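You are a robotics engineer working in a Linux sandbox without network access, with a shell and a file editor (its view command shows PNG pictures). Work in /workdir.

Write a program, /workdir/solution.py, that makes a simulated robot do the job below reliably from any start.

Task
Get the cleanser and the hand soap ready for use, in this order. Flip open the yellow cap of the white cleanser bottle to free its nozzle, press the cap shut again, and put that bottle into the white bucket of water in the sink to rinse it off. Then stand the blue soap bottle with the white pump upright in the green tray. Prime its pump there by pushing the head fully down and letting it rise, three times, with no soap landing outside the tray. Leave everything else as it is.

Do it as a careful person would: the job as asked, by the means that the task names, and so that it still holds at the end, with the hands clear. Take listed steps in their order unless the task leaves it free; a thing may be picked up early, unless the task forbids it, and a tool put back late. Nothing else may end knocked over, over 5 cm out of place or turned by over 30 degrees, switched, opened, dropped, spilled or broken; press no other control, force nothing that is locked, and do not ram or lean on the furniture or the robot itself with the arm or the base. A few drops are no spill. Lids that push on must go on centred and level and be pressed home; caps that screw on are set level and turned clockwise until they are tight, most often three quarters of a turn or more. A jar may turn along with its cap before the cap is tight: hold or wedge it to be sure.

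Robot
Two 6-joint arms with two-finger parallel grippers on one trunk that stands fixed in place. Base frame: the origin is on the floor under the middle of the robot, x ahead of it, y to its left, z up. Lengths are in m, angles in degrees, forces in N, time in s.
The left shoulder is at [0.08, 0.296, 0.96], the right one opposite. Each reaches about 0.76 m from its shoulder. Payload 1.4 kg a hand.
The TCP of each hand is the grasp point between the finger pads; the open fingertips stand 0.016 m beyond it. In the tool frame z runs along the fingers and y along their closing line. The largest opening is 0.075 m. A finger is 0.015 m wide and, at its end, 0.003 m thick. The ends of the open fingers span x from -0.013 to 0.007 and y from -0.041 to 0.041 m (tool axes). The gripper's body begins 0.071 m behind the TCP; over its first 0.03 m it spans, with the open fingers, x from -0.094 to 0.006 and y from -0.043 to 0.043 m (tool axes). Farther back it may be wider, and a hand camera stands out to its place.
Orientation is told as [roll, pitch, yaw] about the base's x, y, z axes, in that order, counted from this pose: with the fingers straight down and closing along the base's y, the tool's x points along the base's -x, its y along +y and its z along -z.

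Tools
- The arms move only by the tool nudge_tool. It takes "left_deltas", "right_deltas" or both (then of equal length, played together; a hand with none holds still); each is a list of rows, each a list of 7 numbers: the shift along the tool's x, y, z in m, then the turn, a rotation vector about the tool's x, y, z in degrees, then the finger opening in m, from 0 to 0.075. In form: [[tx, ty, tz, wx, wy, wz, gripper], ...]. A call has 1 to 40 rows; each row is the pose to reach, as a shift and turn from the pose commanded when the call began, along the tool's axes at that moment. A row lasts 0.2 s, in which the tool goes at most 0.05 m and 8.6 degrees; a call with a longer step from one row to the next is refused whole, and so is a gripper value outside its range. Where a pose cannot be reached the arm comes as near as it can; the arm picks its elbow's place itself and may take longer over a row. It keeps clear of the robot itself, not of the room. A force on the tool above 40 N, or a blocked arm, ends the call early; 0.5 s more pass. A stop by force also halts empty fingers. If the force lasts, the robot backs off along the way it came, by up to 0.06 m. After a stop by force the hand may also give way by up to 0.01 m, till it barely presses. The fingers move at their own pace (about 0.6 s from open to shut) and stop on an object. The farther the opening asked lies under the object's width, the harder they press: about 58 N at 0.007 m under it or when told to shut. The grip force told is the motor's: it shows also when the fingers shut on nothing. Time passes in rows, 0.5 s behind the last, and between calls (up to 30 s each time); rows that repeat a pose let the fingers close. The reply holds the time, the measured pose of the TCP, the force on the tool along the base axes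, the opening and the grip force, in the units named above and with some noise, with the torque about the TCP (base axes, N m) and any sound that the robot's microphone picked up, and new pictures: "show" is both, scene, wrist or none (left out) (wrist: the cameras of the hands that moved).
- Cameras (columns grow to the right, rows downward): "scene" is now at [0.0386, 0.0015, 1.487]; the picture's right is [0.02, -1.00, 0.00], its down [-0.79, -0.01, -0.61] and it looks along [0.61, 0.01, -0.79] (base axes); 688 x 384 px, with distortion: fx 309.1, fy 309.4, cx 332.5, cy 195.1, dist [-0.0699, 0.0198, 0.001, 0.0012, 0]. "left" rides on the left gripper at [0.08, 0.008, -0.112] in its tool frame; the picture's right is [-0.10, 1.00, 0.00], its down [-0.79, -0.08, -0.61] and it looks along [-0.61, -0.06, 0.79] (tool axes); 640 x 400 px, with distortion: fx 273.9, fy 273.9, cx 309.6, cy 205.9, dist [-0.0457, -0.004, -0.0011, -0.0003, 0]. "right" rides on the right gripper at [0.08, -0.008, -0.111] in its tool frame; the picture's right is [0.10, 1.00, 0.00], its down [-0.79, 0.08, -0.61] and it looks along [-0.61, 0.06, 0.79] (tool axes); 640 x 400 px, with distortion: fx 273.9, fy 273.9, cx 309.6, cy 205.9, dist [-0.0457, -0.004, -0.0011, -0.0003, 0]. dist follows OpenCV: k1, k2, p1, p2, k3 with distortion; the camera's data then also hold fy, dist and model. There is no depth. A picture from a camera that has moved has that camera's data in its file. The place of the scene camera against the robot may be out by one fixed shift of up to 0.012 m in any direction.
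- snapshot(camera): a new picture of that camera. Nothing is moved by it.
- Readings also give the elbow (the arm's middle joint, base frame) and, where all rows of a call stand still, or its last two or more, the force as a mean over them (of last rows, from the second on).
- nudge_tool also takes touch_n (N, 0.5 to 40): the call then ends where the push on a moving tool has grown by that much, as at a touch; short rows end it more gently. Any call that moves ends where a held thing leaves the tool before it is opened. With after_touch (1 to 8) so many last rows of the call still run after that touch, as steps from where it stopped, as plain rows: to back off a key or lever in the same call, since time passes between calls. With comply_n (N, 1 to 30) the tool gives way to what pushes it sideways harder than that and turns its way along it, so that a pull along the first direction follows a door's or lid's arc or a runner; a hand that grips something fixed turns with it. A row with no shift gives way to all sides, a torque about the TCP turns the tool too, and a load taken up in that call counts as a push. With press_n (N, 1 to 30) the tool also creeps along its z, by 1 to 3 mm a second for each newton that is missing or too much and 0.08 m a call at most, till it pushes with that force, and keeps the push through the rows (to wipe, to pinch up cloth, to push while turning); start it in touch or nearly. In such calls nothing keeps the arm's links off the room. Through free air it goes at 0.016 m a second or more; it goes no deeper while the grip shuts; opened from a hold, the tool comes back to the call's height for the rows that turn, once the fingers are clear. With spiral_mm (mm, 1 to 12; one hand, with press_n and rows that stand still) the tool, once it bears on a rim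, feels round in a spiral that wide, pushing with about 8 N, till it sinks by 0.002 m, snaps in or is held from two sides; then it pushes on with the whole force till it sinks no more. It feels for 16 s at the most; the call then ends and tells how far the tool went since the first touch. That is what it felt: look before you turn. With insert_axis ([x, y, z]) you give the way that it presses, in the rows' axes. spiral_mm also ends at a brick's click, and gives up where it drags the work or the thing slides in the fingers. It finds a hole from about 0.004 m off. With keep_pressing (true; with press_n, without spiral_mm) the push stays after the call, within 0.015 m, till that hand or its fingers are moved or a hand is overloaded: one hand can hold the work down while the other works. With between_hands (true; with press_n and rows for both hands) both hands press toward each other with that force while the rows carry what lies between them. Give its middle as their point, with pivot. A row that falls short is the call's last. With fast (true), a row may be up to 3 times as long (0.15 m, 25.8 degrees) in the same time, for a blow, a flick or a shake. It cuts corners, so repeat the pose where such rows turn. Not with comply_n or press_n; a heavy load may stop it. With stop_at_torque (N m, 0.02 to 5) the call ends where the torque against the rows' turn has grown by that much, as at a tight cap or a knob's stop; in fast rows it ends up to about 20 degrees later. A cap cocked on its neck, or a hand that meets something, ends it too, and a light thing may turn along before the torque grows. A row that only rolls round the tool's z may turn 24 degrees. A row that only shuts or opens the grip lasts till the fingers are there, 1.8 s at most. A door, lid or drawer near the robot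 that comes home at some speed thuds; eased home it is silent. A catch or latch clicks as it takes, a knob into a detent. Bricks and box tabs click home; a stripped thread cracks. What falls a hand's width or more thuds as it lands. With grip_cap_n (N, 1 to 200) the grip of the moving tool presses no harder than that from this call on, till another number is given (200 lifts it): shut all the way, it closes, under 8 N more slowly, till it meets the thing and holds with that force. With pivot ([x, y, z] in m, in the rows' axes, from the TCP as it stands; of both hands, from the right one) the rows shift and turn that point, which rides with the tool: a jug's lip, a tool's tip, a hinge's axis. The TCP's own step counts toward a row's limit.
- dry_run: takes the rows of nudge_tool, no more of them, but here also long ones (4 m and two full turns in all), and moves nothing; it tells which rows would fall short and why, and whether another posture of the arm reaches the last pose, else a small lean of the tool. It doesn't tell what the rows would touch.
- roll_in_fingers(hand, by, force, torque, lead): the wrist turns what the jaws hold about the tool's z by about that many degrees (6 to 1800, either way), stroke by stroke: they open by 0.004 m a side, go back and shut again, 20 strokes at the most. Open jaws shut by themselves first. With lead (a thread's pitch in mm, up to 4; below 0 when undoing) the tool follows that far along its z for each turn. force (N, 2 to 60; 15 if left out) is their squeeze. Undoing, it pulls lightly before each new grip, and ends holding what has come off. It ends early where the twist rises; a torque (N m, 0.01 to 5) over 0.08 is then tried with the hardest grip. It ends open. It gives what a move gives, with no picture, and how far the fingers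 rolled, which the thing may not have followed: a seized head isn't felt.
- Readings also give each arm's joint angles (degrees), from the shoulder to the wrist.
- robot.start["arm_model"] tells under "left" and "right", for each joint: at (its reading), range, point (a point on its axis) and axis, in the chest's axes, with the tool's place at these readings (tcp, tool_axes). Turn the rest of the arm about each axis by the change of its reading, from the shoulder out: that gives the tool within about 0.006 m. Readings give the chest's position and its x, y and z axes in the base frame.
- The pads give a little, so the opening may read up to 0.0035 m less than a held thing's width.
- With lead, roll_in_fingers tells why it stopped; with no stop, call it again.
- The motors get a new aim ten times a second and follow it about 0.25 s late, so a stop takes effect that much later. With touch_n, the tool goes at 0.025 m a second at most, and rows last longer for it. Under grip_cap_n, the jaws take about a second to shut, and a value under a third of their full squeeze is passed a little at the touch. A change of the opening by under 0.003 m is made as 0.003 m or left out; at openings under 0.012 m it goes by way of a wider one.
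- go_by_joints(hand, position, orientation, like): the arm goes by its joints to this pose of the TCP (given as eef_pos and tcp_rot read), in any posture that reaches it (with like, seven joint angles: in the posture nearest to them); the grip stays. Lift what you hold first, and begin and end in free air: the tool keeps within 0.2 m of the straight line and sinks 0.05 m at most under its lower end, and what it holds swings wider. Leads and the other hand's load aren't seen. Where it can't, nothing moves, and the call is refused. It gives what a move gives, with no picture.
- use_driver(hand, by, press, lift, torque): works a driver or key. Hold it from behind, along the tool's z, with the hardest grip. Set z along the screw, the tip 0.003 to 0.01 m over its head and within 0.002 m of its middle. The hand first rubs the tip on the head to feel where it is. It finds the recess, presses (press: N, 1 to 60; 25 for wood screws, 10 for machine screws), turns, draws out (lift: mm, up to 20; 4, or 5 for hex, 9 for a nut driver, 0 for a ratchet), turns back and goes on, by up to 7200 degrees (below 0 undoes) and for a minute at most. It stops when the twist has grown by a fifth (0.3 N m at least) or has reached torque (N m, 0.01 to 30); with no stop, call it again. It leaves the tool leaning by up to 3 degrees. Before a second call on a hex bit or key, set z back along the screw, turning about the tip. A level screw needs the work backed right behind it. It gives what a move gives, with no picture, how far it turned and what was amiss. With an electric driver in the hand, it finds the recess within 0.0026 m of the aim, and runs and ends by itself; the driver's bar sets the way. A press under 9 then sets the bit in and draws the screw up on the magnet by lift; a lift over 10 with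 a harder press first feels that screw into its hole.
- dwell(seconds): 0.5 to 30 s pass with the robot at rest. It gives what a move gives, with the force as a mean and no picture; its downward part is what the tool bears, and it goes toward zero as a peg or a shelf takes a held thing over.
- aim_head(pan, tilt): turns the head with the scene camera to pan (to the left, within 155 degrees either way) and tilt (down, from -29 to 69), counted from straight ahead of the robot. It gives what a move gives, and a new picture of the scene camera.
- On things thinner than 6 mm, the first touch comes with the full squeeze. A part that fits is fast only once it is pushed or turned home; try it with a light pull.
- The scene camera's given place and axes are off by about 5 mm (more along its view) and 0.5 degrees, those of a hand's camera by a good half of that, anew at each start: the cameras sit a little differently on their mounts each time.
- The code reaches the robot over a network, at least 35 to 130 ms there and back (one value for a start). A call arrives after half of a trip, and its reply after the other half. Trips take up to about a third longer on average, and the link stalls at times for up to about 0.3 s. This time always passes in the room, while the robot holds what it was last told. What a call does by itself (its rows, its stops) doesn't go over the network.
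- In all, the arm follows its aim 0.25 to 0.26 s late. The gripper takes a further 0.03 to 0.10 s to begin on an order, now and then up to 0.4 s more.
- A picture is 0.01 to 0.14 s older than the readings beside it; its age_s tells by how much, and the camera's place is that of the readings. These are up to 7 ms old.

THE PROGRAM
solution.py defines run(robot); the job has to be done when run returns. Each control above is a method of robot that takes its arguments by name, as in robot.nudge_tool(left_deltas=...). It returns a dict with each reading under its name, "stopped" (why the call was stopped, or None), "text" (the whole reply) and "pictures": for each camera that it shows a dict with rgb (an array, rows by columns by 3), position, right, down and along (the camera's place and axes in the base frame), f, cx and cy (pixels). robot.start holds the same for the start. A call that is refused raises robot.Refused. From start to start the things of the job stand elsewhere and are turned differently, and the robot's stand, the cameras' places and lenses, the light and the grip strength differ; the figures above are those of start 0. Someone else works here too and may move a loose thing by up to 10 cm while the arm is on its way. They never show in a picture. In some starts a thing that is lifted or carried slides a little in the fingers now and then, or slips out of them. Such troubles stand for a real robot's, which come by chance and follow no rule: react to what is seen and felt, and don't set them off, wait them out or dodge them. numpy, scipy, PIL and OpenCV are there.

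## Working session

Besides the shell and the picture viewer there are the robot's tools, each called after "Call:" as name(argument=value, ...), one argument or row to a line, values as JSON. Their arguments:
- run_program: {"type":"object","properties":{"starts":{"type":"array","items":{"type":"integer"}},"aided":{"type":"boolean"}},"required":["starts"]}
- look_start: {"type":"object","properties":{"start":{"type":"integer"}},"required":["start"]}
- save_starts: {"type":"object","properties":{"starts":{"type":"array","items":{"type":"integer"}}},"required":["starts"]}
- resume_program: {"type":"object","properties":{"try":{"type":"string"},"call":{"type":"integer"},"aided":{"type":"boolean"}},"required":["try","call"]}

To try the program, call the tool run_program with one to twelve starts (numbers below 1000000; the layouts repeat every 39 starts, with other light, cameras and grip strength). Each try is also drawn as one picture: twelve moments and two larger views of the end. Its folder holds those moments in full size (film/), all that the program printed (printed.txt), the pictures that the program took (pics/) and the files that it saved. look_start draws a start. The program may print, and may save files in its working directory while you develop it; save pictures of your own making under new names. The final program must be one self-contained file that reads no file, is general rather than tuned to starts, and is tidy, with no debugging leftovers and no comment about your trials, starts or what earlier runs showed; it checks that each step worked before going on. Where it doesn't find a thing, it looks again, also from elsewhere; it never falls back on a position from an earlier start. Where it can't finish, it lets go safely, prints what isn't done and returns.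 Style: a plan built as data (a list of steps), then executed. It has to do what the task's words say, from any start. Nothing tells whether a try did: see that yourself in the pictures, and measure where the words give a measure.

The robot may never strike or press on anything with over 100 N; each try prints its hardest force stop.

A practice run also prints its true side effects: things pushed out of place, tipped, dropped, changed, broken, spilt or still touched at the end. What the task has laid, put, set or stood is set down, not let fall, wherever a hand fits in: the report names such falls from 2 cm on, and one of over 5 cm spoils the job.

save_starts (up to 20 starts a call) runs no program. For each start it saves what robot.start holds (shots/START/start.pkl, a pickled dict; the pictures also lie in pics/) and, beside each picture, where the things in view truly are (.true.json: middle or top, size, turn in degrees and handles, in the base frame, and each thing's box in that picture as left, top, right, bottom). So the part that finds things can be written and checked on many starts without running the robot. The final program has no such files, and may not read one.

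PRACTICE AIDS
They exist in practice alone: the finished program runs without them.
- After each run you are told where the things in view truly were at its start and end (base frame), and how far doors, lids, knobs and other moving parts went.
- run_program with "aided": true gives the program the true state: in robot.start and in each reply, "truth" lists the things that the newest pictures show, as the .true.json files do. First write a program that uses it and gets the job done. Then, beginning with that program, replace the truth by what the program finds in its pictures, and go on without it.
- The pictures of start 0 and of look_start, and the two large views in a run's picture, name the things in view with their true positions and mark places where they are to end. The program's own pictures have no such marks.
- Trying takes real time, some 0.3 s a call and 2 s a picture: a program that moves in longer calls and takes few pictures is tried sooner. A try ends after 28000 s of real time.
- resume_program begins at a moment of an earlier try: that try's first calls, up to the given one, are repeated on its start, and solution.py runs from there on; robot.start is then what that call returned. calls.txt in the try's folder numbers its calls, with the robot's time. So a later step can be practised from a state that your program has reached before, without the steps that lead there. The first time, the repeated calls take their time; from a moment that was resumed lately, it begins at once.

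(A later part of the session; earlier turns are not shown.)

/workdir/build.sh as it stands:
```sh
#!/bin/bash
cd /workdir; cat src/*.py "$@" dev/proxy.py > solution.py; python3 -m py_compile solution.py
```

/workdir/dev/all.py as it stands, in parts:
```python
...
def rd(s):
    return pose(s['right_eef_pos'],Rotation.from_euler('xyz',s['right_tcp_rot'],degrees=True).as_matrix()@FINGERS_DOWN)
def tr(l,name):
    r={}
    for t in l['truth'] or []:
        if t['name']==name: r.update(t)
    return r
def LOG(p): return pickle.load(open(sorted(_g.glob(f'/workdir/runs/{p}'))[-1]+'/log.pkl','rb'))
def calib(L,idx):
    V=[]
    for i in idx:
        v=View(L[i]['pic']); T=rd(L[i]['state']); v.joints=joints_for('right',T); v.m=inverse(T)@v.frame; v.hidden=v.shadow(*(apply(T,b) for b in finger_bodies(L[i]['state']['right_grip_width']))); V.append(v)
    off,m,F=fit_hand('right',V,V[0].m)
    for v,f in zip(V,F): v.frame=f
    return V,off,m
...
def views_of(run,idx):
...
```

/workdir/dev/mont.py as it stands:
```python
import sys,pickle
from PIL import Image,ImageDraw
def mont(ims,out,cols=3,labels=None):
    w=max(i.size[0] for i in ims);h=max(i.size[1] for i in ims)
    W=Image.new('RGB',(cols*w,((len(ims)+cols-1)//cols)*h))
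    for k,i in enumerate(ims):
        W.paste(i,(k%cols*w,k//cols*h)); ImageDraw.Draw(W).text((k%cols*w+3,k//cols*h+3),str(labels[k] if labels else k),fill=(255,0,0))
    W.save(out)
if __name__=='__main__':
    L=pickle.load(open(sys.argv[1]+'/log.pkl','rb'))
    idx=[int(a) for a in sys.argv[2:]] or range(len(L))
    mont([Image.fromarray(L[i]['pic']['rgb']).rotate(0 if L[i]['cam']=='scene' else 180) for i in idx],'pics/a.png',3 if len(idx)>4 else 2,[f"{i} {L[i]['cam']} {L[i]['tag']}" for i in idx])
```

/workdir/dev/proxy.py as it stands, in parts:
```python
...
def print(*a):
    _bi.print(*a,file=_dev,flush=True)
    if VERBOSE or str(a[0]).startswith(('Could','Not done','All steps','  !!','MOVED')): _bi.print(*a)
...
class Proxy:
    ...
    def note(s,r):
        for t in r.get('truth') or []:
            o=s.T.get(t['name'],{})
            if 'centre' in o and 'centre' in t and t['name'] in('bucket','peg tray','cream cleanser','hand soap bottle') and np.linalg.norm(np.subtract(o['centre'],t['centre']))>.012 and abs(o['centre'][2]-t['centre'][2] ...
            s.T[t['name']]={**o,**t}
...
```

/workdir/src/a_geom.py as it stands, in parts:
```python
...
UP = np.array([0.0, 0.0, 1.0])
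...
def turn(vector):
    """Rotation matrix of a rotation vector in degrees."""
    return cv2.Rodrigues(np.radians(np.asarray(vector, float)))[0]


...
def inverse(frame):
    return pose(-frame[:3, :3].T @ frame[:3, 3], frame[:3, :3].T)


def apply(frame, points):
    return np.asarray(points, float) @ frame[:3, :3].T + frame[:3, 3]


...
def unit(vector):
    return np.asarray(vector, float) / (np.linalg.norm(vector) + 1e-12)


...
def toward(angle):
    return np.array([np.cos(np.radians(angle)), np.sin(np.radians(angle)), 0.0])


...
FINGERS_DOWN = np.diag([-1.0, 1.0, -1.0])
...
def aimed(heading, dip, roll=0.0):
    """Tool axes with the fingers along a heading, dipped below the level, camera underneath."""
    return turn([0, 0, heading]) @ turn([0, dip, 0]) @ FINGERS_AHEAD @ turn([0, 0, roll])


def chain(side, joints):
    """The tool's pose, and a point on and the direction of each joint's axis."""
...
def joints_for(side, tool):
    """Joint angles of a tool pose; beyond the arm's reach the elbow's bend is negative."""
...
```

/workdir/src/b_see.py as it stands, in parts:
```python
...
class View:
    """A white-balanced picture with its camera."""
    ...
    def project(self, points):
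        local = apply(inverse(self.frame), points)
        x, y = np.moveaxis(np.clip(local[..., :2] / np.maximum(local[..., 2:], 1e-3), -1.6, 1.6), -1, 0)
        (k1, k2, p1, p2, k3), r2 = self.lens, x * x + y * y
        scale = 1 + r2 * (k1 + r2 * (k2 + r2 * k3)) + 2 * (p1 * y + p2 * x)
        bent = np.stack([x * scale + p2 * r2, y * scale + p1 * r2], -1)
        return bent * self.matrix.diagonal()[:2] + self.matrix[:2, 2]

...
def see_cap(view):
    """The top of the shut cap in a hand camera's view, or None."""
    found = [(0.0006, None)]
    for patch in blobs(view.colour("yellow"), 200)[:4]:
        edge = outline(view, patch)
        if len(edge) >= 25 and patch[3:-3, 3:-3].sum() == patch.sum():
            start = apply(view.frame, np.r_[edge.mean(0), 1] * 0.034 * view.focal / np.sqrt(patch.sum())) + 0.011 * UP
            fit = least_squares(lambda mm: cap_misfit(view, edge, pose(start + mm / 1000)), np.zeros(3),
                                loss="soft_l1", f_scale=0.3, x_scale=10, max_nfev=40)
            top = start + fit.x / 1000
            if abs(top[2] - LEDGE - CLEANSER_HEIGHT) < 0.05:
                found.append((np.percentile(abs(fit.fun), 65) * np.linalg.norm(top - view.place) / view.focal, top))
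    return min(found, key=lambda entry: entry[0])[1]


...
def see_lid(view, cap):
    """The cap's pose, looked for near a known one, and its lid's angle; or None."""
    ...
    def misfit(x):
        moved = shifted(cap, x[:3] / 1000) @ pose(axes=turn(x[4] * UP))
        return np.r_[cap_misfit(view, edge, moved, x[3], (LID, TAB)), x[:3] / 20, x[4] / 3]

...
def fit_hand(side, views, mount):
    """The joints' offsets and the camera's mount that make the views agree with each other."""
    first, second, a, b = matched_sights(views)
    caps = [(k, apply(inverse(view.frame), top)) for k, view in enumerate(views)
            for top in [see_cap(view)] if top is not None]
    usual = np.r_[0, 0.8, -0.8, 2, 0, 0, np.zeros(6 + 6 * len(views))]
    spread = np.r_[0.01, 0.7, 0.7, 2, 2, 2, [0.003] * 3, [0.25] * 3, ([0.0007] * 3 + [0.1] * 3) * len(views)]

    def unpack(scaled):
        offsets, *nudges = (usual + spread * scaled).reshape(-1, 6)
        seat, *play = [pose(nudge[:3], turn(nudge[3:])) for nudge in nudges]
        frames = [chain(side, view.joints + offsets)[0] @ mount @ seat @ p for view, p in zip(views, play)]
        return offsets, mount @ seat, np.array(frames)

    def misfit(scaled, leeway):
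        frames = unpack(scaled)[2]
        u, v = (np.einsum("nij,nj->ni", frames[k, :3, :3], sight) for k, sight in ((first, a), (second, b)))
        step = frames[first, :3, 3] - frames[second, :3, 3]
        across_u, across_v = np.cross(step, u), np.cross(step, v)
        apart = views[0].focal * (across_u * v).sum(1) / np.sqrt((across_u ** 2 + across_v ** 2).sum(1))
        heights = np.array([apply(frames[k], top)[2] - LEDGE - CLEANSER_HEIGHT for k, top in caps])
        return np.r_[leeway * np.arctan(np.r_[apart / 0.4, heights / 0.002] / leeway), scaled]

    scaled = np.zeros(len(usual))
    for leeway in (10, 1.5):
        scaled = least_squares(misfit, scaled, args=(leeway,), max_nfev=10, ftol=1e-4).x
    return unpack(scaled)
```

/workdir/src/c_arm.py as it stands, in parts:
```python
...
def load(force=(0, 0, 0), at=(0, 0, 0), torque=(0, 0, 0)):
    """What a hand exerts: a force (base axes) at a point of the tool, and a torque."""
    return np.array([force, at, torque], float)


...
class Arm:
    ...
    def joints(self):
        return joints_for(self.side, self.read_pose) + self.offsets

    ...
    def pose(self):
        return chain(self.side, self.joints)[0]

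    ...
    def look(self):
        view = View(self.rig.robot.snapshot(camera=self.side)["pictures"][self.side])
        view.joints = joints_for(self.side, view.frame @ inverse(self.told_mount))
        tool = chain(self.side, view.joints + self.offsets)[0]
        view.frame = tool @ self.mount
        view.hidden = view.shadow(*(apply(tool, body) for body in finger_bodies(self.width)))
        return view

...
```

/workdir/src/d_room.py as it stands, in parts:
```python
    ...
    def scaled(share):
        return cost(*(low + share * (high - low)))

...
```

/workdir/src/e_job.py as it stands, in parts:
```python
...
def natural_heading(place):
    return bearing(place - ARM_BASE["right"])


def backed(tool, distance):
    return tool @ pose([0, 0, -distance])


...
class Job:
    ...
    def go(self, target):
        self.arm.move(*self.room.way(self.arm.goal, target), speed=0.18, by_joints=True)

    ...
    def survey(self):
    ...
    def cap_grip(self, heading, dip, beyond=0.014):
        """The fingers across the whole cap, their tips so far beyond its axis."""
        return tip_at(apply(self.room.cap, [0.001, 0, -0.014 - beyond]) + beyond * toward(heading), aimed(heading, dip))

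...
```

View /workdir/pics/a.png

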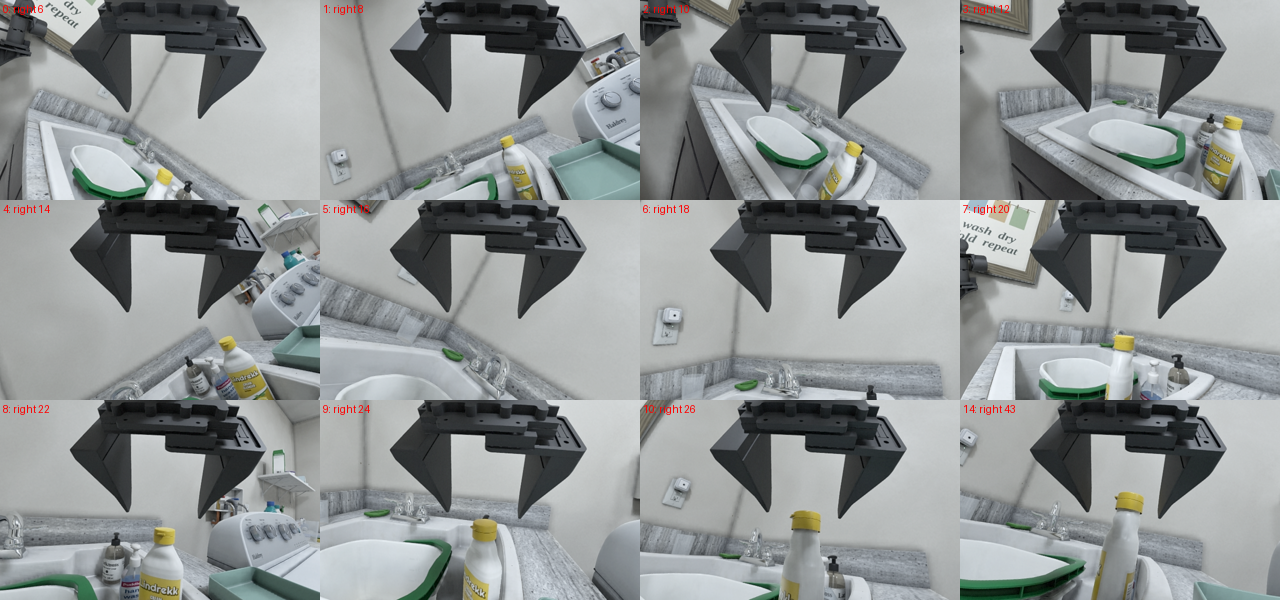

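```bash
cd /workdir && python3 - <<'E'
import sys; sys.path.insert(0,'/workdir/dev')
from all import *
import all as A
for run in('023_start49','023_start59'):
    L=LOG(run); R=[k for k,l in enumerate(L) if l['cam']=='right']
    print(pickle.load(open(f'runs/{run}/cal.pkl','rb'))[2:])
    c=np.array(tr(L[R[9]],'cream cleanser flip lid')['centre'])+[0,0,.005]
    for i in R[:5]+R[7:11]:
        s=L[i]['state']; v=View(L[i]['pic'])
        t=see_cap(v)
        print(s['right_joint angles'],joints_for('right',rd(s)).round(1),(inverse(rd(s))@v.frame)[:3,3],None if t is None else ((t-c)*1e3).round())
    print({k:x for k,x in s.items() if 'chest' in k},{k:x for k,x in L[i]['pic'].items() if k in('f','cx','cy','dist','fy')})
E
```

```text
(array([[ 0.098, -0.787, -0.609,  0.08 ],
       [ 0.995,  0.078,  0.059, -0.008],
       [ 0.001, -0.612,  0.791, -0.111],
       [ 0.   ,  0.   ,  0.   ,  1.   ]]), array([ 0.032,  0.001, -0.001]), array([0.013, 0.01 , 0.   ]))
[-22.0, -9.7, 0.0, 89.4, 52.0, 47.9, -50.2] [-22.1 -99.6  75.7  65.7  42.2 -50.2] [ 0.08  -0.008 -0.112] None
[-4.9, -30.4, 0.0, 114.0, 41.1, 70.2, 20.0] [  -4.9 -120.3  100.2   54.8   19.9   20. ] [ 0.08  -0.008 -0.112] None
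[7.9, -15.0, 0.0, 94.1, 60.1, 81.9, -35.2] [   8.  -105.    80.4   73.9    8.1  -35.2] [ 0.08  -0.008 -0.111] None
[35.2, -2.0, 0.0, 85.8, 62.5, 98.0, 5.0] [ 35.2 -91.9  72.   76.3  -8.    5. ] [ 0.08  -0.008 -0.111] None
[38.1, 12.2, 0.0, 67.4, 50.5, 130.1, 57.9] [ 38.1 -77.7  53.6  64.2 -40.2  57.9] [ 0.08  -0.008 -0.111] None
[-21.0, 39.2, 0.0, 42.7, 69.4, 33.2, -51.4] [-21.  -50.8  28.9  83.2  56.7 -51.5] [ 0.081 -0.008 -0.112] None
[23.0, 39.8, 0.0, 37.8, 71.0, 135.6, 41.4] [ 23.  -50.4  24.3  84.5 -45.6  41.3] [ 0.08  -0.008 -0.112] None
[3.9, 38.6, 0.0, 35.8, 67.4, 90.4, -1.2] [  3.9 -51.4  22.1  81.1  -0.5  -1.2] [ 0.08  -0.008 -0.112] None
[-5.4, 20.5, 0.0, 96.9, -2.2, 62.4, -10.1] [ -5.4 -69.4  83.1  11.5  27.6 -10.1] [ 0.08  -0.008 -0.112] [ 19.   4. -32.]
{'chest position': [-0.0, -0.0001, 0.9601], 'chest axes': [[1.0, 0.0, 0.0], [0.0, 1.0, 0.0], [0.0, 0.0, 1.0]]} {'f': 273.9, 'cx': 309.6, 'cy': 205.9, 'fy': 273.9, 'dist': array([-0.046, -0.004, -0.001, -0.   ,  0.   ])}
(array([[ 0.096, -0.788, -0.608,  0.08 ],
       [ 0.995,  0.075,  0.06 , -0.008],
       [-0.002, -0.611,  0.791, -0.111],
       [ 0.   ,  0.   ,  0.   ,  1.   ]]), array([ 0.002, -0.001, -0.   ]), array([0.007, 0.013, 0.   ]))
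[-21.6, -10.0, 0.0, 89.7, 52.2, 48.4, -49.9] [-21.6 -99.9  76.   65.9  41.5 -49.9] [ 0.08  -0.008 -0.112] [ 5.  6. -9.]
[-4.9, -30.5, 0.0, 114.0, 41.1, 70.2, 20.3] [  -4.9 -120.5  100.3   54.8   19.8   20.3] [ 0.08  -0.008 -0.111] [ 12.   3. -12.]
[7.7, -14.9, 0.0, 93.8, 60.6, 81.8, -35.4] [   7.7 -104.9   80.    74.4    8.2  -35.3] [ 0.08  -0.008 -0.111] [  6.  -2. -13.]
[35.2, -1.6, 0.0, 85.1, 62.6, 98.2, 5.2] [ 35.2 -91.5  71.4  76.4  -8.2   5.3] [ 0.08  -0.008 -0.112] [  2.  -6. -13.]
[38.1, 11.9, 0.0, 67.8, 50.1, 130.0, 58.2] [ 38.1 -78.   54.   63.9 -40.   58.2] [ 0.08  -0.007 -0.111] [  7.  -2. -10.]
[-15.8, 39.9, 0.0, 41.6, 63.2, 32.7, -49.1] [-15.8 -50.   27.7  77.   57.3 -49.1] [ 0.081 -0.008 -0.112] [-0.  1. -4.]
[27.8, 41.3, 0.0, 36.7, 64.3, 135.4, 43.9] [ 27.8 -48.6  22.9  78.  -45.3  43.8] [ 0.081 -0.008 -0.111] [ 5. -3. -5.]
[9.0, 40.5, 0.0, 32.3, 62.1, 89.8, 1.3] [  9.  -49.4  18.4  75.9   0.2   1.3] [ 0.08  -0.008 -0.112] [ 4. -0. -6.]
[8.7, 18.4, 0.0, 97.3, -9.5, 91.0, 7.5] [  8.7 -71.6  83.5   4.2  -1.    7.5] [ 0.081 -0.008 -0.112] [ 6.  3. -3.]
{'chest position': [0.0001, 0.0001, 0.96], 'chest axes': [[1.0, 0.0, 0.0], [0.0, 1.0, 0.0], [0.0, 0.0, 1.0]]} {'f': 273.9, 'cx': 309.6, 'cy': 205.9, 'fy': 273.9, 'dist': array([-0.046, -0.004, -0.001, -0.   ,  0.   ])}
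```

```bash
cd /workdir && cat > dev/t4.py <<'E'
import sys; sys.path.insert(0,'/workdir/dev')
from all import *
import all as A, inspect
src=open('/workdir/src/b_see.py').read().replace('CLEANSER_HEIGHT) < 0.05','CLEANSER_HEIGHT) < 0.15').replace("    return unpack(scaled)\n","    r=misfit(scaled,1.5); print('   cost',(r[:len(a)]**2).mean().round(3),(r[len(a):-len(scaled)]**2).sum().round(1),(scaled[:12]**2).sum().round(1),(scaled[12:]**2).sum().round(1))\n    return unpack(scaled)\n")
run=sys.argv[1]
L=LOG(run); R=[k for k,l in enumerate(L) if l['cam']=='right']
c=np.array(tr(L[R[9]],'cream cleanser flip lid')['centre'])+[0,0,.005]
for sp,nf in(('0.7, 0.7, 2',10),('0.7, 0.7, 2',40),('3, 3, 4',40)):
    exec(src.replace('0.01, 0.7, 0.7, 2','0.01, '+sp).replace('max_nfev=10',f'max_nfev={nf}'),A.__dict__)
    for n in (7,10):
        V1,off,m=calib(L,R[:n])
        print(sp,nf,off,(m-V1[0].m)[:3,3]*1e3,[None if t is None else ((t-c)*1e3).round().astype(int).tolist() for t in map(A.see_cap,V1)][::2])
E
python3 dev/t4.py 023_start49
```

```text
   cost 0.45 0.0 19.9 35.6
0.7, 0.7, 2 10 [ 0.     0.882 -1.015 -6.371  0.506  1.278] [ 0.596 -0.603 -3.21 ] [[33, 4, -6], [29, 3, -4], [34, 3, -6], None]
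   cost 0.387 0.0 19.0 55.0
0.7, 0.7, 2 10 [-0.     1.072 -1.283 -6.259  0.395  1.185] [ 1.12  -1.705 -1.144] [[35, 3, -7], [31, 2, -5], [35, 3, -7], None, [35, 2, -7]]
   cost 0.45 0.0 19.9 35.6
0.7, 0.7, 2 40 [ 0.     0.882 -1.015 -6.371  0.506  1.278] [ 0.596 -0.603 -3.21 ] [[33, 4, -6], [29, 3, -4], [34, 3, -6], None]
   cost 0.387 0.0 19.0 55.0
0.7, 0.7, 2 40 [-0.     1.072 -1.283 -6.259  0.395  1.185] [ 1.12  -1.705 -1.144] [[35, 3, -7], [31, 2, -5], [35, 3, -7], None, [35, 2, -7]]
   cost 0.449 0.0 8.8 32.9
3, 3, 4 40 [-0.     0.751  0.557 -7.821  0.546  1.281] [ 1.152 -0.582 -3.111] [[34, 4, -12], [30, 3, -10], [35, 5, -12], None]
   cost 0.387 0.0 6.0 54.3
3, 3, 4 40 [-0.     1.083 -0.904 -6.651  0.394  1.18 ] [ 1.285 -1.717 -0.984] [[36, 3, -9], [32, 2, -7], [36, 3, -9], None, [36, 3, -9]]
```

```bash
cd /workdir && cat > dev/t4.py <<'E'
import sys; sys.path.insert(0,'/workdir/dev')
from all import *
import all as A
run=sys.argv[1]
L=LOG(run); R=[k for k,l in enumerate(L) if l['cam']=='right']
V,D=views_of(run,R); off,mount,told,D,sh=pickle.load(open(f'runs/{run}/cal.pkl','rb'))
obs=[]
for v in V:
    l=tr(v.l,'cream cleanser flip lid')
    if 'centre' not in l or abs(l['now'])>1 or l['centre'][2]<1: continue
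    t=see_cap(v); c=np.array(l['centre'])+[0,0,.005]
    if t is None: continue
    obs.append((v.joints,apply(inverse(v.frame),t),c)); 
    if len(obs)<17 or v.joints[3]<30: print(v.l['n'],v.joints.round(),((t-c)*1e3).round())
def f(x): return np.r_[np.concatenate([(apply(chain('right',j+x[:6])[0]@told,p+x[6:9]/1e3)-c)*1e3 for j,p,c in obs]),x[6:9]/2]
r=least_squares(f,np.zeros(9)); print(r.x,r.fun.std())
E
python3 dev/t4.py 023_start49
```

```text
6 [ -22. -100.   76.   66.   42.  -50.] [32.  6. -1.]
8 [  -5. -120.  100.   55.   20.   20.] [34.  4. -1.]
10 [   8. -105.   80.   74.    8.  -35.] [28.  3. -1.]
12 [ 35. -92.  72.  76.  -8.   5.] [34.  2. -1.]
14 [ 38. -78.  54.  64. -40.  58.] [32. -0. -2.]
20 [-21. -51.  29.  83.  57. -52.] [30.  2. -1.]
22 [ 23. -50.  24.  85. -46.  41.] [33.  2. -0.]
24 [  4. -51.  22.  81.  -0.  -1.] [34.  1.  0.]
26 [ -5. -69.  83.  12.  28. -10.] [36.  1. -1.]
37 [ 29. -50.  28.  83. -58.  49.] [32.  1. -1.]
39 [-21. -49.  28.  83.  57. -51.] [30.  1. -1.]
41 [  4. -49.  22.  81.  -0.  -1.] [35.  3.  1.]
43 [  4. -72.  87.  11.   2.  -8.] [42.  5. 20.]
50 [ -22. -101.   78.   71.   41.  -52.] [32.  6. -1.]
52 [  -5. -121.  102.   60.   20.   19.] [32.  4. -1.]
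54 [   8. -106.   82.   80.    8.  -37.] [28.  3. -1.]
70 [  4. -73.  87.  10.   2.  -8.] [36.  5.  0.]
72 [  4. -61.  72.  12.   1.  -8.] [38.  5.  0.]
[ -0.297  -0.747  -1.016  -3.126   1.186  -0.872   1.191   5.886 -22.409] 5.490128504716991
```

```bash
cd /workdir && grep -E "^  T .* seen" runs/023_start49/dev.txt | tr -s ' ' | cut -c1-140; python3 - <<'E'
import sys; sys.path.insert(0,'/workdir/dev')
from all import *
C=pickle.load(open('runs/023_start49/calls.pkl','rb'))
cmd=None
for n,name,kw,s in C:
    if name=='go_by_joints' and kw['hand']=='right': cmd=pose(kw['position'],Rotation.from_euler('xyz',kw['orientation'],degrees=True).as_matrix()@FINGERS_DOWN)
    elif name=='nudge_tool' and cmd is not None:
        d=kw['right_deltas'][-1]; cmd=cmd@pose(d[:3],turn(d[3:6]))
    else: continue
    if n<14 or 22<n<27 or 39<n<46 or 68<n<72: print(n,(joints_for('right',rd(s))-joints_for('right',cmd)).round(1),s['right_wrist_force'])
E
```

```text
 T 26 lid -0.0 [0.647, -0.259, 0.931] -139.0 0 seen 1.2 [ 6.3 -0.1 0.2] err [-0.1 -1.2 -1.6] 0.075 [0.16]
 T 43 lid -0.0 [0.642, -0.26, 0.931] -175.0 0 seen 2.4 [14.2 3.7 20.9] err [ -4.3 -0.3 -13.9] 0.075 [0.2]
 T 70 lid -0.0 [0.642, -0.26, 0.931] -175.0 0 seen 1.1 [6.2 3. 0.9] err [-3.5 0.6 -5.8] 0.075 [0.13]
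 T 72 lid -0.0 [0.642, -0.26, 0.931] -175.0 0 seen 0.2 [4.1 0.7 0.7] err [-1.2 -0.2 0.5] 0.075 [0.17]
 T 81 lid 69.4 [0.641, -0.26, 0.931] -176.0 0 seen 70.5 [ 0.6 -3.8 -0.9] err [ 0.9 -0.5 -0.9] 0.0566 [0.42]
 T 82 lid 69.4 [0.641, -0.26, 0.931] -176.0 0 seen 70.7 [0.6 0.1 0.3] err [ 0.9 -0.5 -0.9] 0.0566 [0.48]
 T 84 lid 69.4 [0.641, -0.26, 0.931] -176.0 0 seen 69.0 [0.3 4.4 1. ] err [ 0.1 0.7 -3.2] 0.0566 [0.26]
 T 89 lid 144.5 [0.641, -0.26, 0.931] -176.0 0 seen 144.3 [ 1.1 -4. -1.2] err [-1.1 -0.4 1.5] 0.0155 [0.22]
 T 90 lid 144.5 [0.641, -0.26, 0.931] -176.0 0 seen 144.2 [ 0.1 0. -0.1] err [-1.1 -0.4 1.5] 0.0155 [0.21]
 T 94 lid 23.3 [0.641, -0.26, 0.931] -176.0 0 seen 23.5 [0.1 2.7 0.7] err [-0.6 0.1 -0.1] 0.0 [0.23]
 T 103 lid -0.0 [0.641, -0.26, 0.931] -176.0 0 seen 0.2 [-2.1 1.1 0.3] err [ 3.4 -0.7 1.8] 0.0 [0.16]
 T 106 lid -0.0 [0.641, -0.26, 0.931] -176.0 0 seen -1.0 [-0.6 -0.5 -0.5] err [-0.6 -1.3 -3.9] 0.0749 [0.3]
 T 162 lid -0.0 [0.635, -0.258, 0.931] -177.0 0 seen 31.6 [ 7.4 -0.1 -3.2] err [ 1. -0.9 -9.4] 0.075 [0.81]
3 [ 0.5  0.2  0.7 -1.  -0.7  1.4] [3.4, -1.7, 2.7]
5 [-0.3 -0.1  0.1  0.2 -0.2  0.3] [1.4, -1.2, 3.3]
7 [-0.2  0.1 -0.2  0.3  0.3 -0.5] [2.0, -0.7, 1.8]
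9 [-0.3 -0.5  0.8 -0.6  0.5  0.3] [-2.2, -1.4, -2.9]
11 [-0.1 -0.4  0.4 -0.2  0.4 -0.5] [-2.2, -3.7, -4.3]
13 [-0.1 -0.2  0.   0.7  0.2 -0.5] [-3.2, -3.4, -3.6]
23 [ 0.1  0.4  0.1  0.2 -0.3  0.5] [8.0, 1.5, 3.9]
25 [ 0.1  0.6 -0.7  1.1 -0.4  0.3] [5.0, 0.4, 2.4]
40 [-0.1 -0.2  1.1 -0.4  0.3 -0.4] [-6.3, -1.6, -4.6]
42 [-0.3  0.5  0.2  1.  -0.2  0.3] [1.4, -0.6, -1.5]
44 [-0.1  0.6  0.6  0.7 -0.2  0.3] [0.3, -0.5, -3.3]
45 [-0.   0.7  0.5  0.6 -0.3  0.3] [0.4, -0.5, -2.5]
69 [-0.1  0.2  0.5  0.7 -0.7  0.4] [2.8, 0.3, -1.0]
71 [-0.2 -0.7  0.4  0.   0.1 -0.1] [-8.1, -1.1, -1.2]
```

```bash
cd /workdir && python3 - <<'E'
import sys; sys.path.insert(0,'/workdir/dev')
from all import *
run='023_start49'; L=LOG(run); idx=[k for k,l in enumerate(L) if l['n'] in(43,70,162)]
V,D=views_of(run,idx); ims=[]
for v in V:
    print(v.l['n'],v.joints,joints_for('right',rd(v.l['state'])),v.l['pic'].get('age_s'),v.l['state']['time_s'])
    im=np.clip(v.rgb,0,255).astype(np.uint8)
    for n in('cream cleanser flip lid','hand soap pump','cold tap handle'):
        if tr(v.l,n): cv2.circle(im,tuple(v.project(np.array(tr(v.l,n)['centre'])+D).astype(int).tolist()),3,(255,0,0),-1)
    ims.append(Image.fromarray(im).rotate(180))
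v=View(L[0]['pic']); im=np.clip(v.rgb,0,255).astype(np.uint8)
for t in L[0]['truth']:
    if 'centre' in t: cv2.circle(im,tuple(v.project(np.array(t['centre'])).round().astype(int).tolist()),1,(255,0,0),-1)
ims.append(Image.fromarray(im).crop((120,30,440,230)).resize((640,400),Image.BICUBIC))
mont(ims,'/workdir/pics/a.png',2,['43','70','162','scene'])
E
```

```text
43 [  3.793 -72.395  86.774  11.192   2.114  -8.242] [  3.755 -72.424  86.032  11.138   2.141  -8.224] 0.048 76.3
70 [  3.961 -73.023  86.777  10.167   1.743  -8.2  ] [  3.988 -73.002  86.237  10.083   1.633  -8.131] 0.039 118.5
162 [  3.39  -68.429  68.347  39.197   1.641  -2.509] [  3.414 -68.295  66.989  39.205   1.546  -2.448] 0.034 272.6
```

View /workdir/pics/a.png

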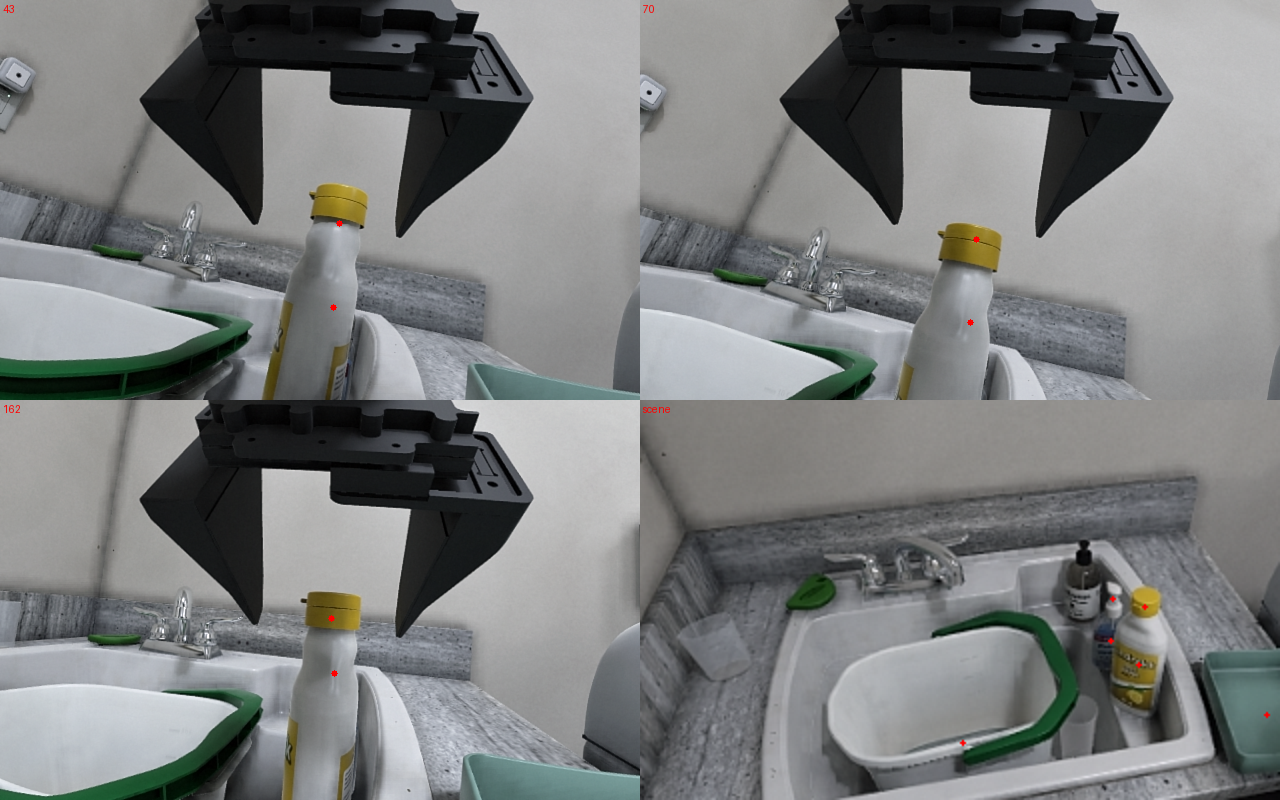

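```bash
cd /workdir && cat > dev/held.py <<'E'
import sys; sys.path.insert(0,'/workdir/dev')
from all import *
run=sys.argv[1]
C=pickle.load(open(f'/workdir/runs/{run}/calls.pkl','rb')); off,mount,told,D,sh=pickle.load(open(f'/workdir/runs/{run}/cal.pkl','rb'))
for n,name,kw,s in C:
    if s['right_grasp_force']>10 and .035<s['right_grip_width']<.05:
        j=joints_for('right',rd(s)); T=chain('right',j+off)[0]; l=tr(s,'cream cleanser flip lid'); c=tr(s,'cream cleanser')
        if 'centre' in l and 'centre' in c: print(n,name[:5],j.round(),((np.array(l['centre'])+D-T[:3,3])*1e3).round(),np.degrees(unit(np.subtract(l['centre'],c['centre']))[:2]).round(),l['now'],s['right_wrist_force'],'dip %.1f'%np.degrees(np.arcsin(-T[2,2])))
E
python3 dev/held.py 023_start49; python3 dev/held.py 023_start59
```

```text
30 nudge [ -2. -57.  69.  12.  25.  -9.] [-1. -1. 13.] [-1.  1.] -0.0 [3.7, -0.6, 1.0] dip 15.9
31 nudge [ -2. -57.  69.  12.  25.  -9.] [-2.  0. 11.] [-1.  1.] -0.0 [-5.8, 1.1, -5.7] dip 15.5
32 nudge [  9. -59.  70.  12. -21.   5.] [-1. -5. 13.] [ 1. -1.] -0.0 [-8.4, -2.3, 1.0] dip 16.6
77 nudge [  4. -61.  72.  12.   2.  -8.] [-5. -4. -2.] [0. 1.] -0.0 [-1.8, -1.1, 0.7] dip 15.8
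78 nudge [ -9. -55.  72.  -2.  30.  59.] [-6.  2. -2.] [ 1. -7.] 68.4 [1.5, 0.6, 1.2] dip 7.0
109 nudge [  3. -42.  25.  61.   3.  -4.] [-7. -4.  1.] [ 0. -1.] -0.0 [-0.3, 0.1, 1.4] dip 37.0
110 nudge [ -0. -47.  15.  76.  16. -12.] [-3. -3. 19.] [-3. -2.] -0.0 [14.1, 0.0, 1.4] dip 35.2
111 aim_h [ -0. -49.  15.  76.  16. -12.] [-7. -3. -2.] [-2. -2.] -0.0 [9.4, 0.3, -0.6] dip 34.3
112 nudge [ 18. -24.  33.  30.  15. -13.] [-16.  -9.  -6.] [-4. -1.] -0.0 [-17.2, -4.2, 6.6] dip 30.8
165 nudge [  4. -56.  54.  39.   2.  -2.] [-0. -3.  5.] [0. 0.] 0.1 [-1.3, -0.6, 0.6] dip 30.0
166 nudge [  4. -52.  19.  76.   2.  -3.] [ 6. -2. 30.] [3. 1.] 0.1 [8.4, 0.5, 0.2] dip 36.6
167 aim_h [  4. -52.  20.  76.   1.  -3.] [ 2. -2.  1.] [7. 1.] 0.2 [10.4, 0.1, -0.1] dip 36.9
168 nudge [ 33. -13.  16.  32. -22.  11.] [-11. -14.   3.] [-2. -2.] 0.2 [7.0, 5.1, 5.1] dip 25.9
170 nudge [  4. -57.  55.  39.   2.  -2.] [ 0. -1.  4.] [4. 0.] -0.0 [-11.6, -0.7, -2.2] dip 30.3
31 nudge [  9. -60.  69.   7.  -2.   8.] [-4. -1. -4.] [0. 0.] 0.1 [-5.2, -2.4, 0.1] dip 16.1
32 nudge [ 22. -55.  71.  -8. -30. -59.] [-4. -6. -4.] [-1.  7.] 69.1 [-6.4, -4.1, -0.6] dip 6.8
65 nudge [ 10. -39.  19.  58.  -3.   4.] [-6.  2. 10.] [0. 1.] -0.0 [5.2, 1.4, 2.4] dip 38.6
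66 nudge [  6. -50.  15.  69.   9.  -5.] [-7.  1.  8.] [-4. -1.] -0.0 [-2.1, -0.1, -8.3] dip 33.9
67 aim_h [  6. -50.  16.  68.   9.  -5.] [-7.  1.  8.] [-4. -1.] -0.0 [-0.2, 1.2, -7.5] dip 33.8
68 nudge [ 22. -23.  35.  24.  15. -11.] [-8. -3. 10.] [-4. -1.] -0.0 [4.5, 3.1, 1.5] dip 34.2
```

```bash
cd /workdir && python3 - <<'E'
import sys; sys.path.insert(0,'/workdir/dev')
from all import *
ims=[];names=[]
for run in('023_start49','023_start59'):
    L=LOG(run); off=pickle.load(open(f'runs/{run}/cal.pkl','rb'))[0]
    S=[l for l in L if l['cam']=='scene']; print([l['n'] for l in S])
    for l in [S[0],S[1],[x for x in S if x['n'] in(167,67)][0]]:
        v=View(l['pic']); im=np.clip(255*(v.rgb/255)**.55,0,255).astype(np.uint8); k=2
        im=cv2.resize(im,None,fx=k,fy=k,interpolation=cv2.INTER_CUBIC)
        for T,col in((rd(l['state']),(255,0,0)),(chain('right',joints_for('right',rd(l['state']))+off)[0],(0,255,0))):
            w=l['state']['right_grip_width']/2
            for p in v.project(np.vstack([apply(T,[[0,w,.016],[0,-w,.016],[.085,-.008,-.119]]),chain('right',joints_for('right',T))[1]])): cv2.circle(im,tuple((p*k).round().astype(int).tolist()),3,col,-1)
        c=(v.project(apply(T,[0,0,-.1]))*k).astype(int)
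        ims.append(Image.fromarray(im).crop((c[0]-220,c[1]-220,c[0]+220,c[1]+220))); names.append(run+' '+str(l['n']))
mont(ims,'/workdir/pics/a.png',3,names)
E
```

```text
[4, 48, 107, 111, 122, 138, 139, 160, 167]
[4, 62, 67, 75, 76, 89]
```

View /workdir/pics/a.png

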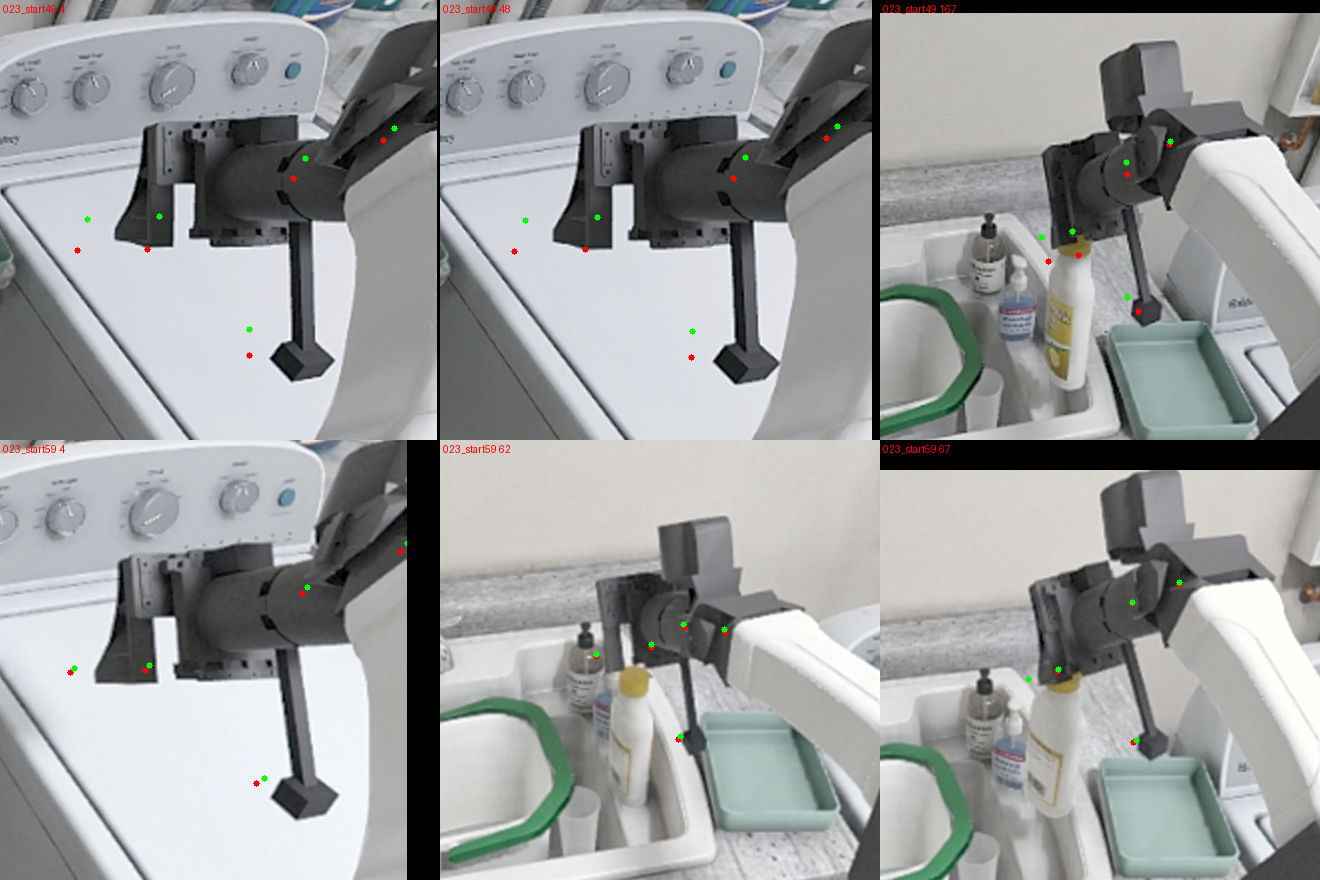

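```bash
cd /workdir && cat > dev/e7.py <<'E'

def main(robot):
    import time
    j=Job(robot); j.survey(); a=j.arm; cap=j.room.cap; top=cap[:3,3]
    h=natural_heading(top)
    for T in [backed(j.cap_grip(h,16),.07),pose(top+.04*UP-.08*toward(h),aimed(h,42))]*2:
        j.go(T); V=[]
        for k in range(10):
            V.append(a.look()); time.sleep(.05 if k<7 else 1)
        t=[see_lid(v,cap) for v in V]
        print([None if x is None else round((x[0]-cap)[2,3]*1e3) for x in t],[round(float(v.joints[1:4].sum()),1) for v in V],[round(float(v.joints[2]),1) for v in V])
E
./build.sh dev/e7.py
```

```text
(no output)
```

Call:
run_program(
  starts=[49,88],
  aided=true,
)

```text
start 49: the program ran to its end; ended at 75 s after 68 calls; force stops 0; side effects: none; picture: runs/024_start49/film.png
truly, at the start (base frame, m): cream cleanser flip lid middle [0.647, -0.259, 1.038], turned to -0.0 degrees (shut 0.0, open 150.0); cream cleanser middle [0.647, -0.259, 0.931], turned -139.0 degrees; bucket middle [0.703, 0.029, 0.751], turned -84.0 degrees; hand soap bottle middle [0.756, -0.249, 0.894], turned 172.0 degrees; hand soap pump middle [0.759, -0.248, 0.976], slid to -0.0 (shut 0.0, open 0.009); peg tray middle [0.505, -0.404, 0.934], turned 171.0 degrees
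truly, at the end (base frame, m): cream cleanser flip lid middle [0.647, -0.259, 1.038], turned to -0.0 degrees (shut 0.0, open 150.0); cream cleanser middle [0.647, -0.259, 0.931], turned -139.0 degrees; bucket middle [0.703, 0.029, 0.751], turned -84.0 degrees; hand soap bottle middle [0.756, -0.249, 0.894], turned 172.0 degrees; peg tray top [0.505, -0.404, 0.918], turned 171.0 degrees; hand soap pump middle [0.759, -0.248, 0.976], slid to -0.0 (shut 0.0, open 0.009); peg tray middle [0.505, -0.404, 0.934], turned 171.0 degrees; bucket handle middle [0.717, -0.106, 0.886], turned to -0.0 degrees (shut 0.0, open 164.0); castile soap pump middle [0.896, -0.233, 0.98], slid to -0.0 (shut 0.0, open 0.009); castile soap bottle middle [0.901, -0.234, 0.897], turned -90.0 degrees; swivel spout middle [0.864, 0.038, 1.019], turned to 35.5 degrees (shut -35.0, open 60.0); tall plastic cup middle [0.715, -0.182, 0.695], turned -90.0 degrees
truly, parts that move: cream cleanser flip lid turns from 0 (shut) to 150 (open) degrees: -0 at the start, -0 to -0 on the way, -0 at the end; hand soap pump slides from 0 (shut) to 9 (open) mm: -0 at the start, -0 to -0 on the way, -0 at the end; outlet test button slides from 0 (shut) to 2 (open) mm: -0 at the start, -0 to -0 on the way, -0 at the end; outlet reset button slides from 0 (shut) to 2 (open) mm: -0 at the start, -0 to -0 on the way, -0 at the end; soil level dial turns from 0 (shut) to 114 (open) degrees: 76 at the start, 76 to 76 on the way, 76 at the end; bucket handle turns from 0 (shut) to 164 (open) degrees: -0 at the start, -0 to -0 on the way, -0 at the end; wash temperature dial turns from 0 (shut) to 114 (open) degrees: 76 at the start, 76 to 76 on the way, 76 at the end; washer lid turns from 0 (shut) to 103 (open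) degrees: -0 at the start, -0 to -0 on the way, -0 at the end
off [-0.   1.1 -2.5 -5.1  0.4  1.2] mount [-0.9 -1.3 -1.9] D [33.3  2.1 -0.6] tab 5 bucket ([-2.0, -0.0], -0.5) tray ([-4.0, -7.0], 1.7) front 0.485
[36, 38, 15, 3, 1, 1, 1, 1, 1, 1] [24.2, 24.2, 24.2, 24.2, 23.7, 23.7, 23.7, 23.7, 23.6, 23.6] [93.1, 93.0, 93.0, 93.1, 92.5, 92.5, 92.5, 92.5, 92.5, 92.5]
[-2, -2, -2, -2, -2, -2, -2, -2, -2, -2] [47.9, 47.9, 47.9, 47.9, 47.9, 47.9, 47.9, 47.9, 47.9, 48.0] [39.3, 39.3, 39.3, 39.3, 39.3, 39.4, 39.4, 39.4, 39.4, 39.4]
[1, 1, 1, 1, 1, 1, 1, 1, 1, 1] [22.5, 22.5, 22.5, 22.5, 22.5, 22.5, 22.5, 22.5, 22.5, 22.5] [91.5, 91.5, 91.5, 91.5, 91.6, 91.6, 91.6, 91.6, 91.6, 91.6]
[-2, -2, -2, -2, -2, -2, -2, -2, -2, -2] [47.8, 47.8, 47.8, 47.8, 47.8, 47.8, 47.8, 47.8, 47.8, 47.8] [39.4, 39.4, 39.4, 39.4, 39.4, 39.4, 39.4, 39.4, 39.4, 39.5]
cpu 15

start 88: the program ran to its end; ended at 68 s after 68 calls; force stops 0; side effects: none; picture: runs/024_start88/film.png
truly, at the start (base frame, m): cream cleanser flip lid middle [0.647, -0.259, 1.038], turned to -0.0 degrees (shut 0.0, open 150.0); cream cleanser middle [0.647, -0.259, 0.931], turned -139.0 degrees; bucket middle [0.703, 0.029, 0.751], turned -84.0 degrees; hand soap bottle middle [0.756, -0.249, 0.894], turned 172.0 degrees; hand soap pump middle [0.759, -0.248, 0.976], slid to -0.0 (shut 0.0, open 0.009); peg tray middle [0.505, -0.404, 0.934], turned 171.0 degrees
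truly, at the end (base frame, m): cream cleanser flip lid middle [0.647, -0.259, 1.038], turned to -0.0 degrees (shut 0.0, open 150.0); cream cleanser middle [0.647, -0.259, 0.931], turned -139.0 degrees; bucket middle [0.703, 0.029, 0.751], turned -84.0 degrees; hand soap bottle middle [0.756, -0.249, 0.894], turned 172.0 degrees; peg tray top [0.505, -0.404, 0.918], turned 171.0 degrees; hand soap pump middle [0.759, -0.248, 0.976], slid to -0.0 (shut 0.0, open 0.009); peg tray middle [0.505, -0.404, 0.934], turned 171.0 degrees; bucket handle middle [0.717, -0.106, 0.886], turned to -0.0 degrees (shut 0.0, open 164.0); castile soap pump middle [0.896, -0.233, 0.98], slid to -0.0 (shut 0.0, open 0.009); castile soap bottle middle [0.901, -0.234, 0.897], turned -90.0 degrees; swivel spout middle [0.864, 0.038, 1.019], turned to 35.5 degrees (shut -35.0, open 60.0); tall plastic cup middle [0.715, -0.182, 0.695], turned -90.0 degrees
truly, parts that move: cream cleanser flip lid turns from 0 (shut) to 150 (open) degrees: -0 at the start, -0 to -0 on the way, -0 at the end; hand soap pump slides from 0 (shut) to 9 (open) mm: -0 at the start, -0 to -0 on the way, -0 at the end; outlet test button slides from 0 (shut) to 2 (open) mm: -0 at the start, -0 to -0 on the way, -0 at the end; soil level dial turns from 0 (shut) to 114 (open) degrees: 76 at the start, 76 to 76 on the way, 76 at the end; bucket handle turns from 0 (shut) to 164 (open) degrees: -0 at the start, -0 to -0 on the way, -0 at the end; wash temperature dial turns from 0 (shut) to 114 (open) degrees: 76 at the start, 76 to 76 on the way, 76 at the end; washer lid turns from 0 (shut) to 103 (open) degrees: -0 at the start, -0 to -0 on the way, -0 at the end; swivel spout turns from -35 (shut) to 60 (open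) degrees: 35.5 at the start, 35.5 to 35.5 on the way, 35.5 at the end
off [ 0.   1.1 -2.4 -5.3  0.3  1.4] mount [ 2.8  0.4 -0.3] D [33.9  1.7 -0.7] tab 3 bucket ([1.0, -0.0], 1.2) tray ([-9.0, -2.0], 1.3) front 0.48
[None, 42, 35, 27, 28, 13, 6, 2, 1, 1] [23.9, 24.4, 24.4, 24.3, 24.3, 24.3, 24.3, 24.0, 23.8, 23.8] [92.4, 93.0, 92.9, 92.8, 92.8, 92.8, 92.8, 92.6, 92.3, 92.3]
[-2, -2, -2, -2, -2, -2, -2, -2, -2, -2] [48.0, 48.0, 48.0, 48.0, 48.0, 48.0, 48.0, 48.0, 48.0, 48.0] [39.4, 39.4, 39.4, 39.4, 39.4, 39.4, 39.4, 39.4, 39.4, 39.4]
[1, 1, 1, 0, 0, 1, 0, 0, 1, 1] [22.7, 22.7, 22.7, 22.7, 22.7, 22.7, 22.7, 22.7, 22.7, 22.7] [90.6, 90.6, 90.6, 90.6, 90.6, 90.6, 90.6, 90.6, 90.6, 90.6]
[-4, -2, -2, -2, -2, -2, -2, -2, -2, -2] [48.1, 47.9, 47.9, 47.9, 47.9, 47.9, 47.9, 47.9, 47.9, 47.9] [38.4, 38.2, 38.2, 38.3, 38.3, 38.3, 38.3, 38.3, 38.3, 38.3]
cpu 15
```

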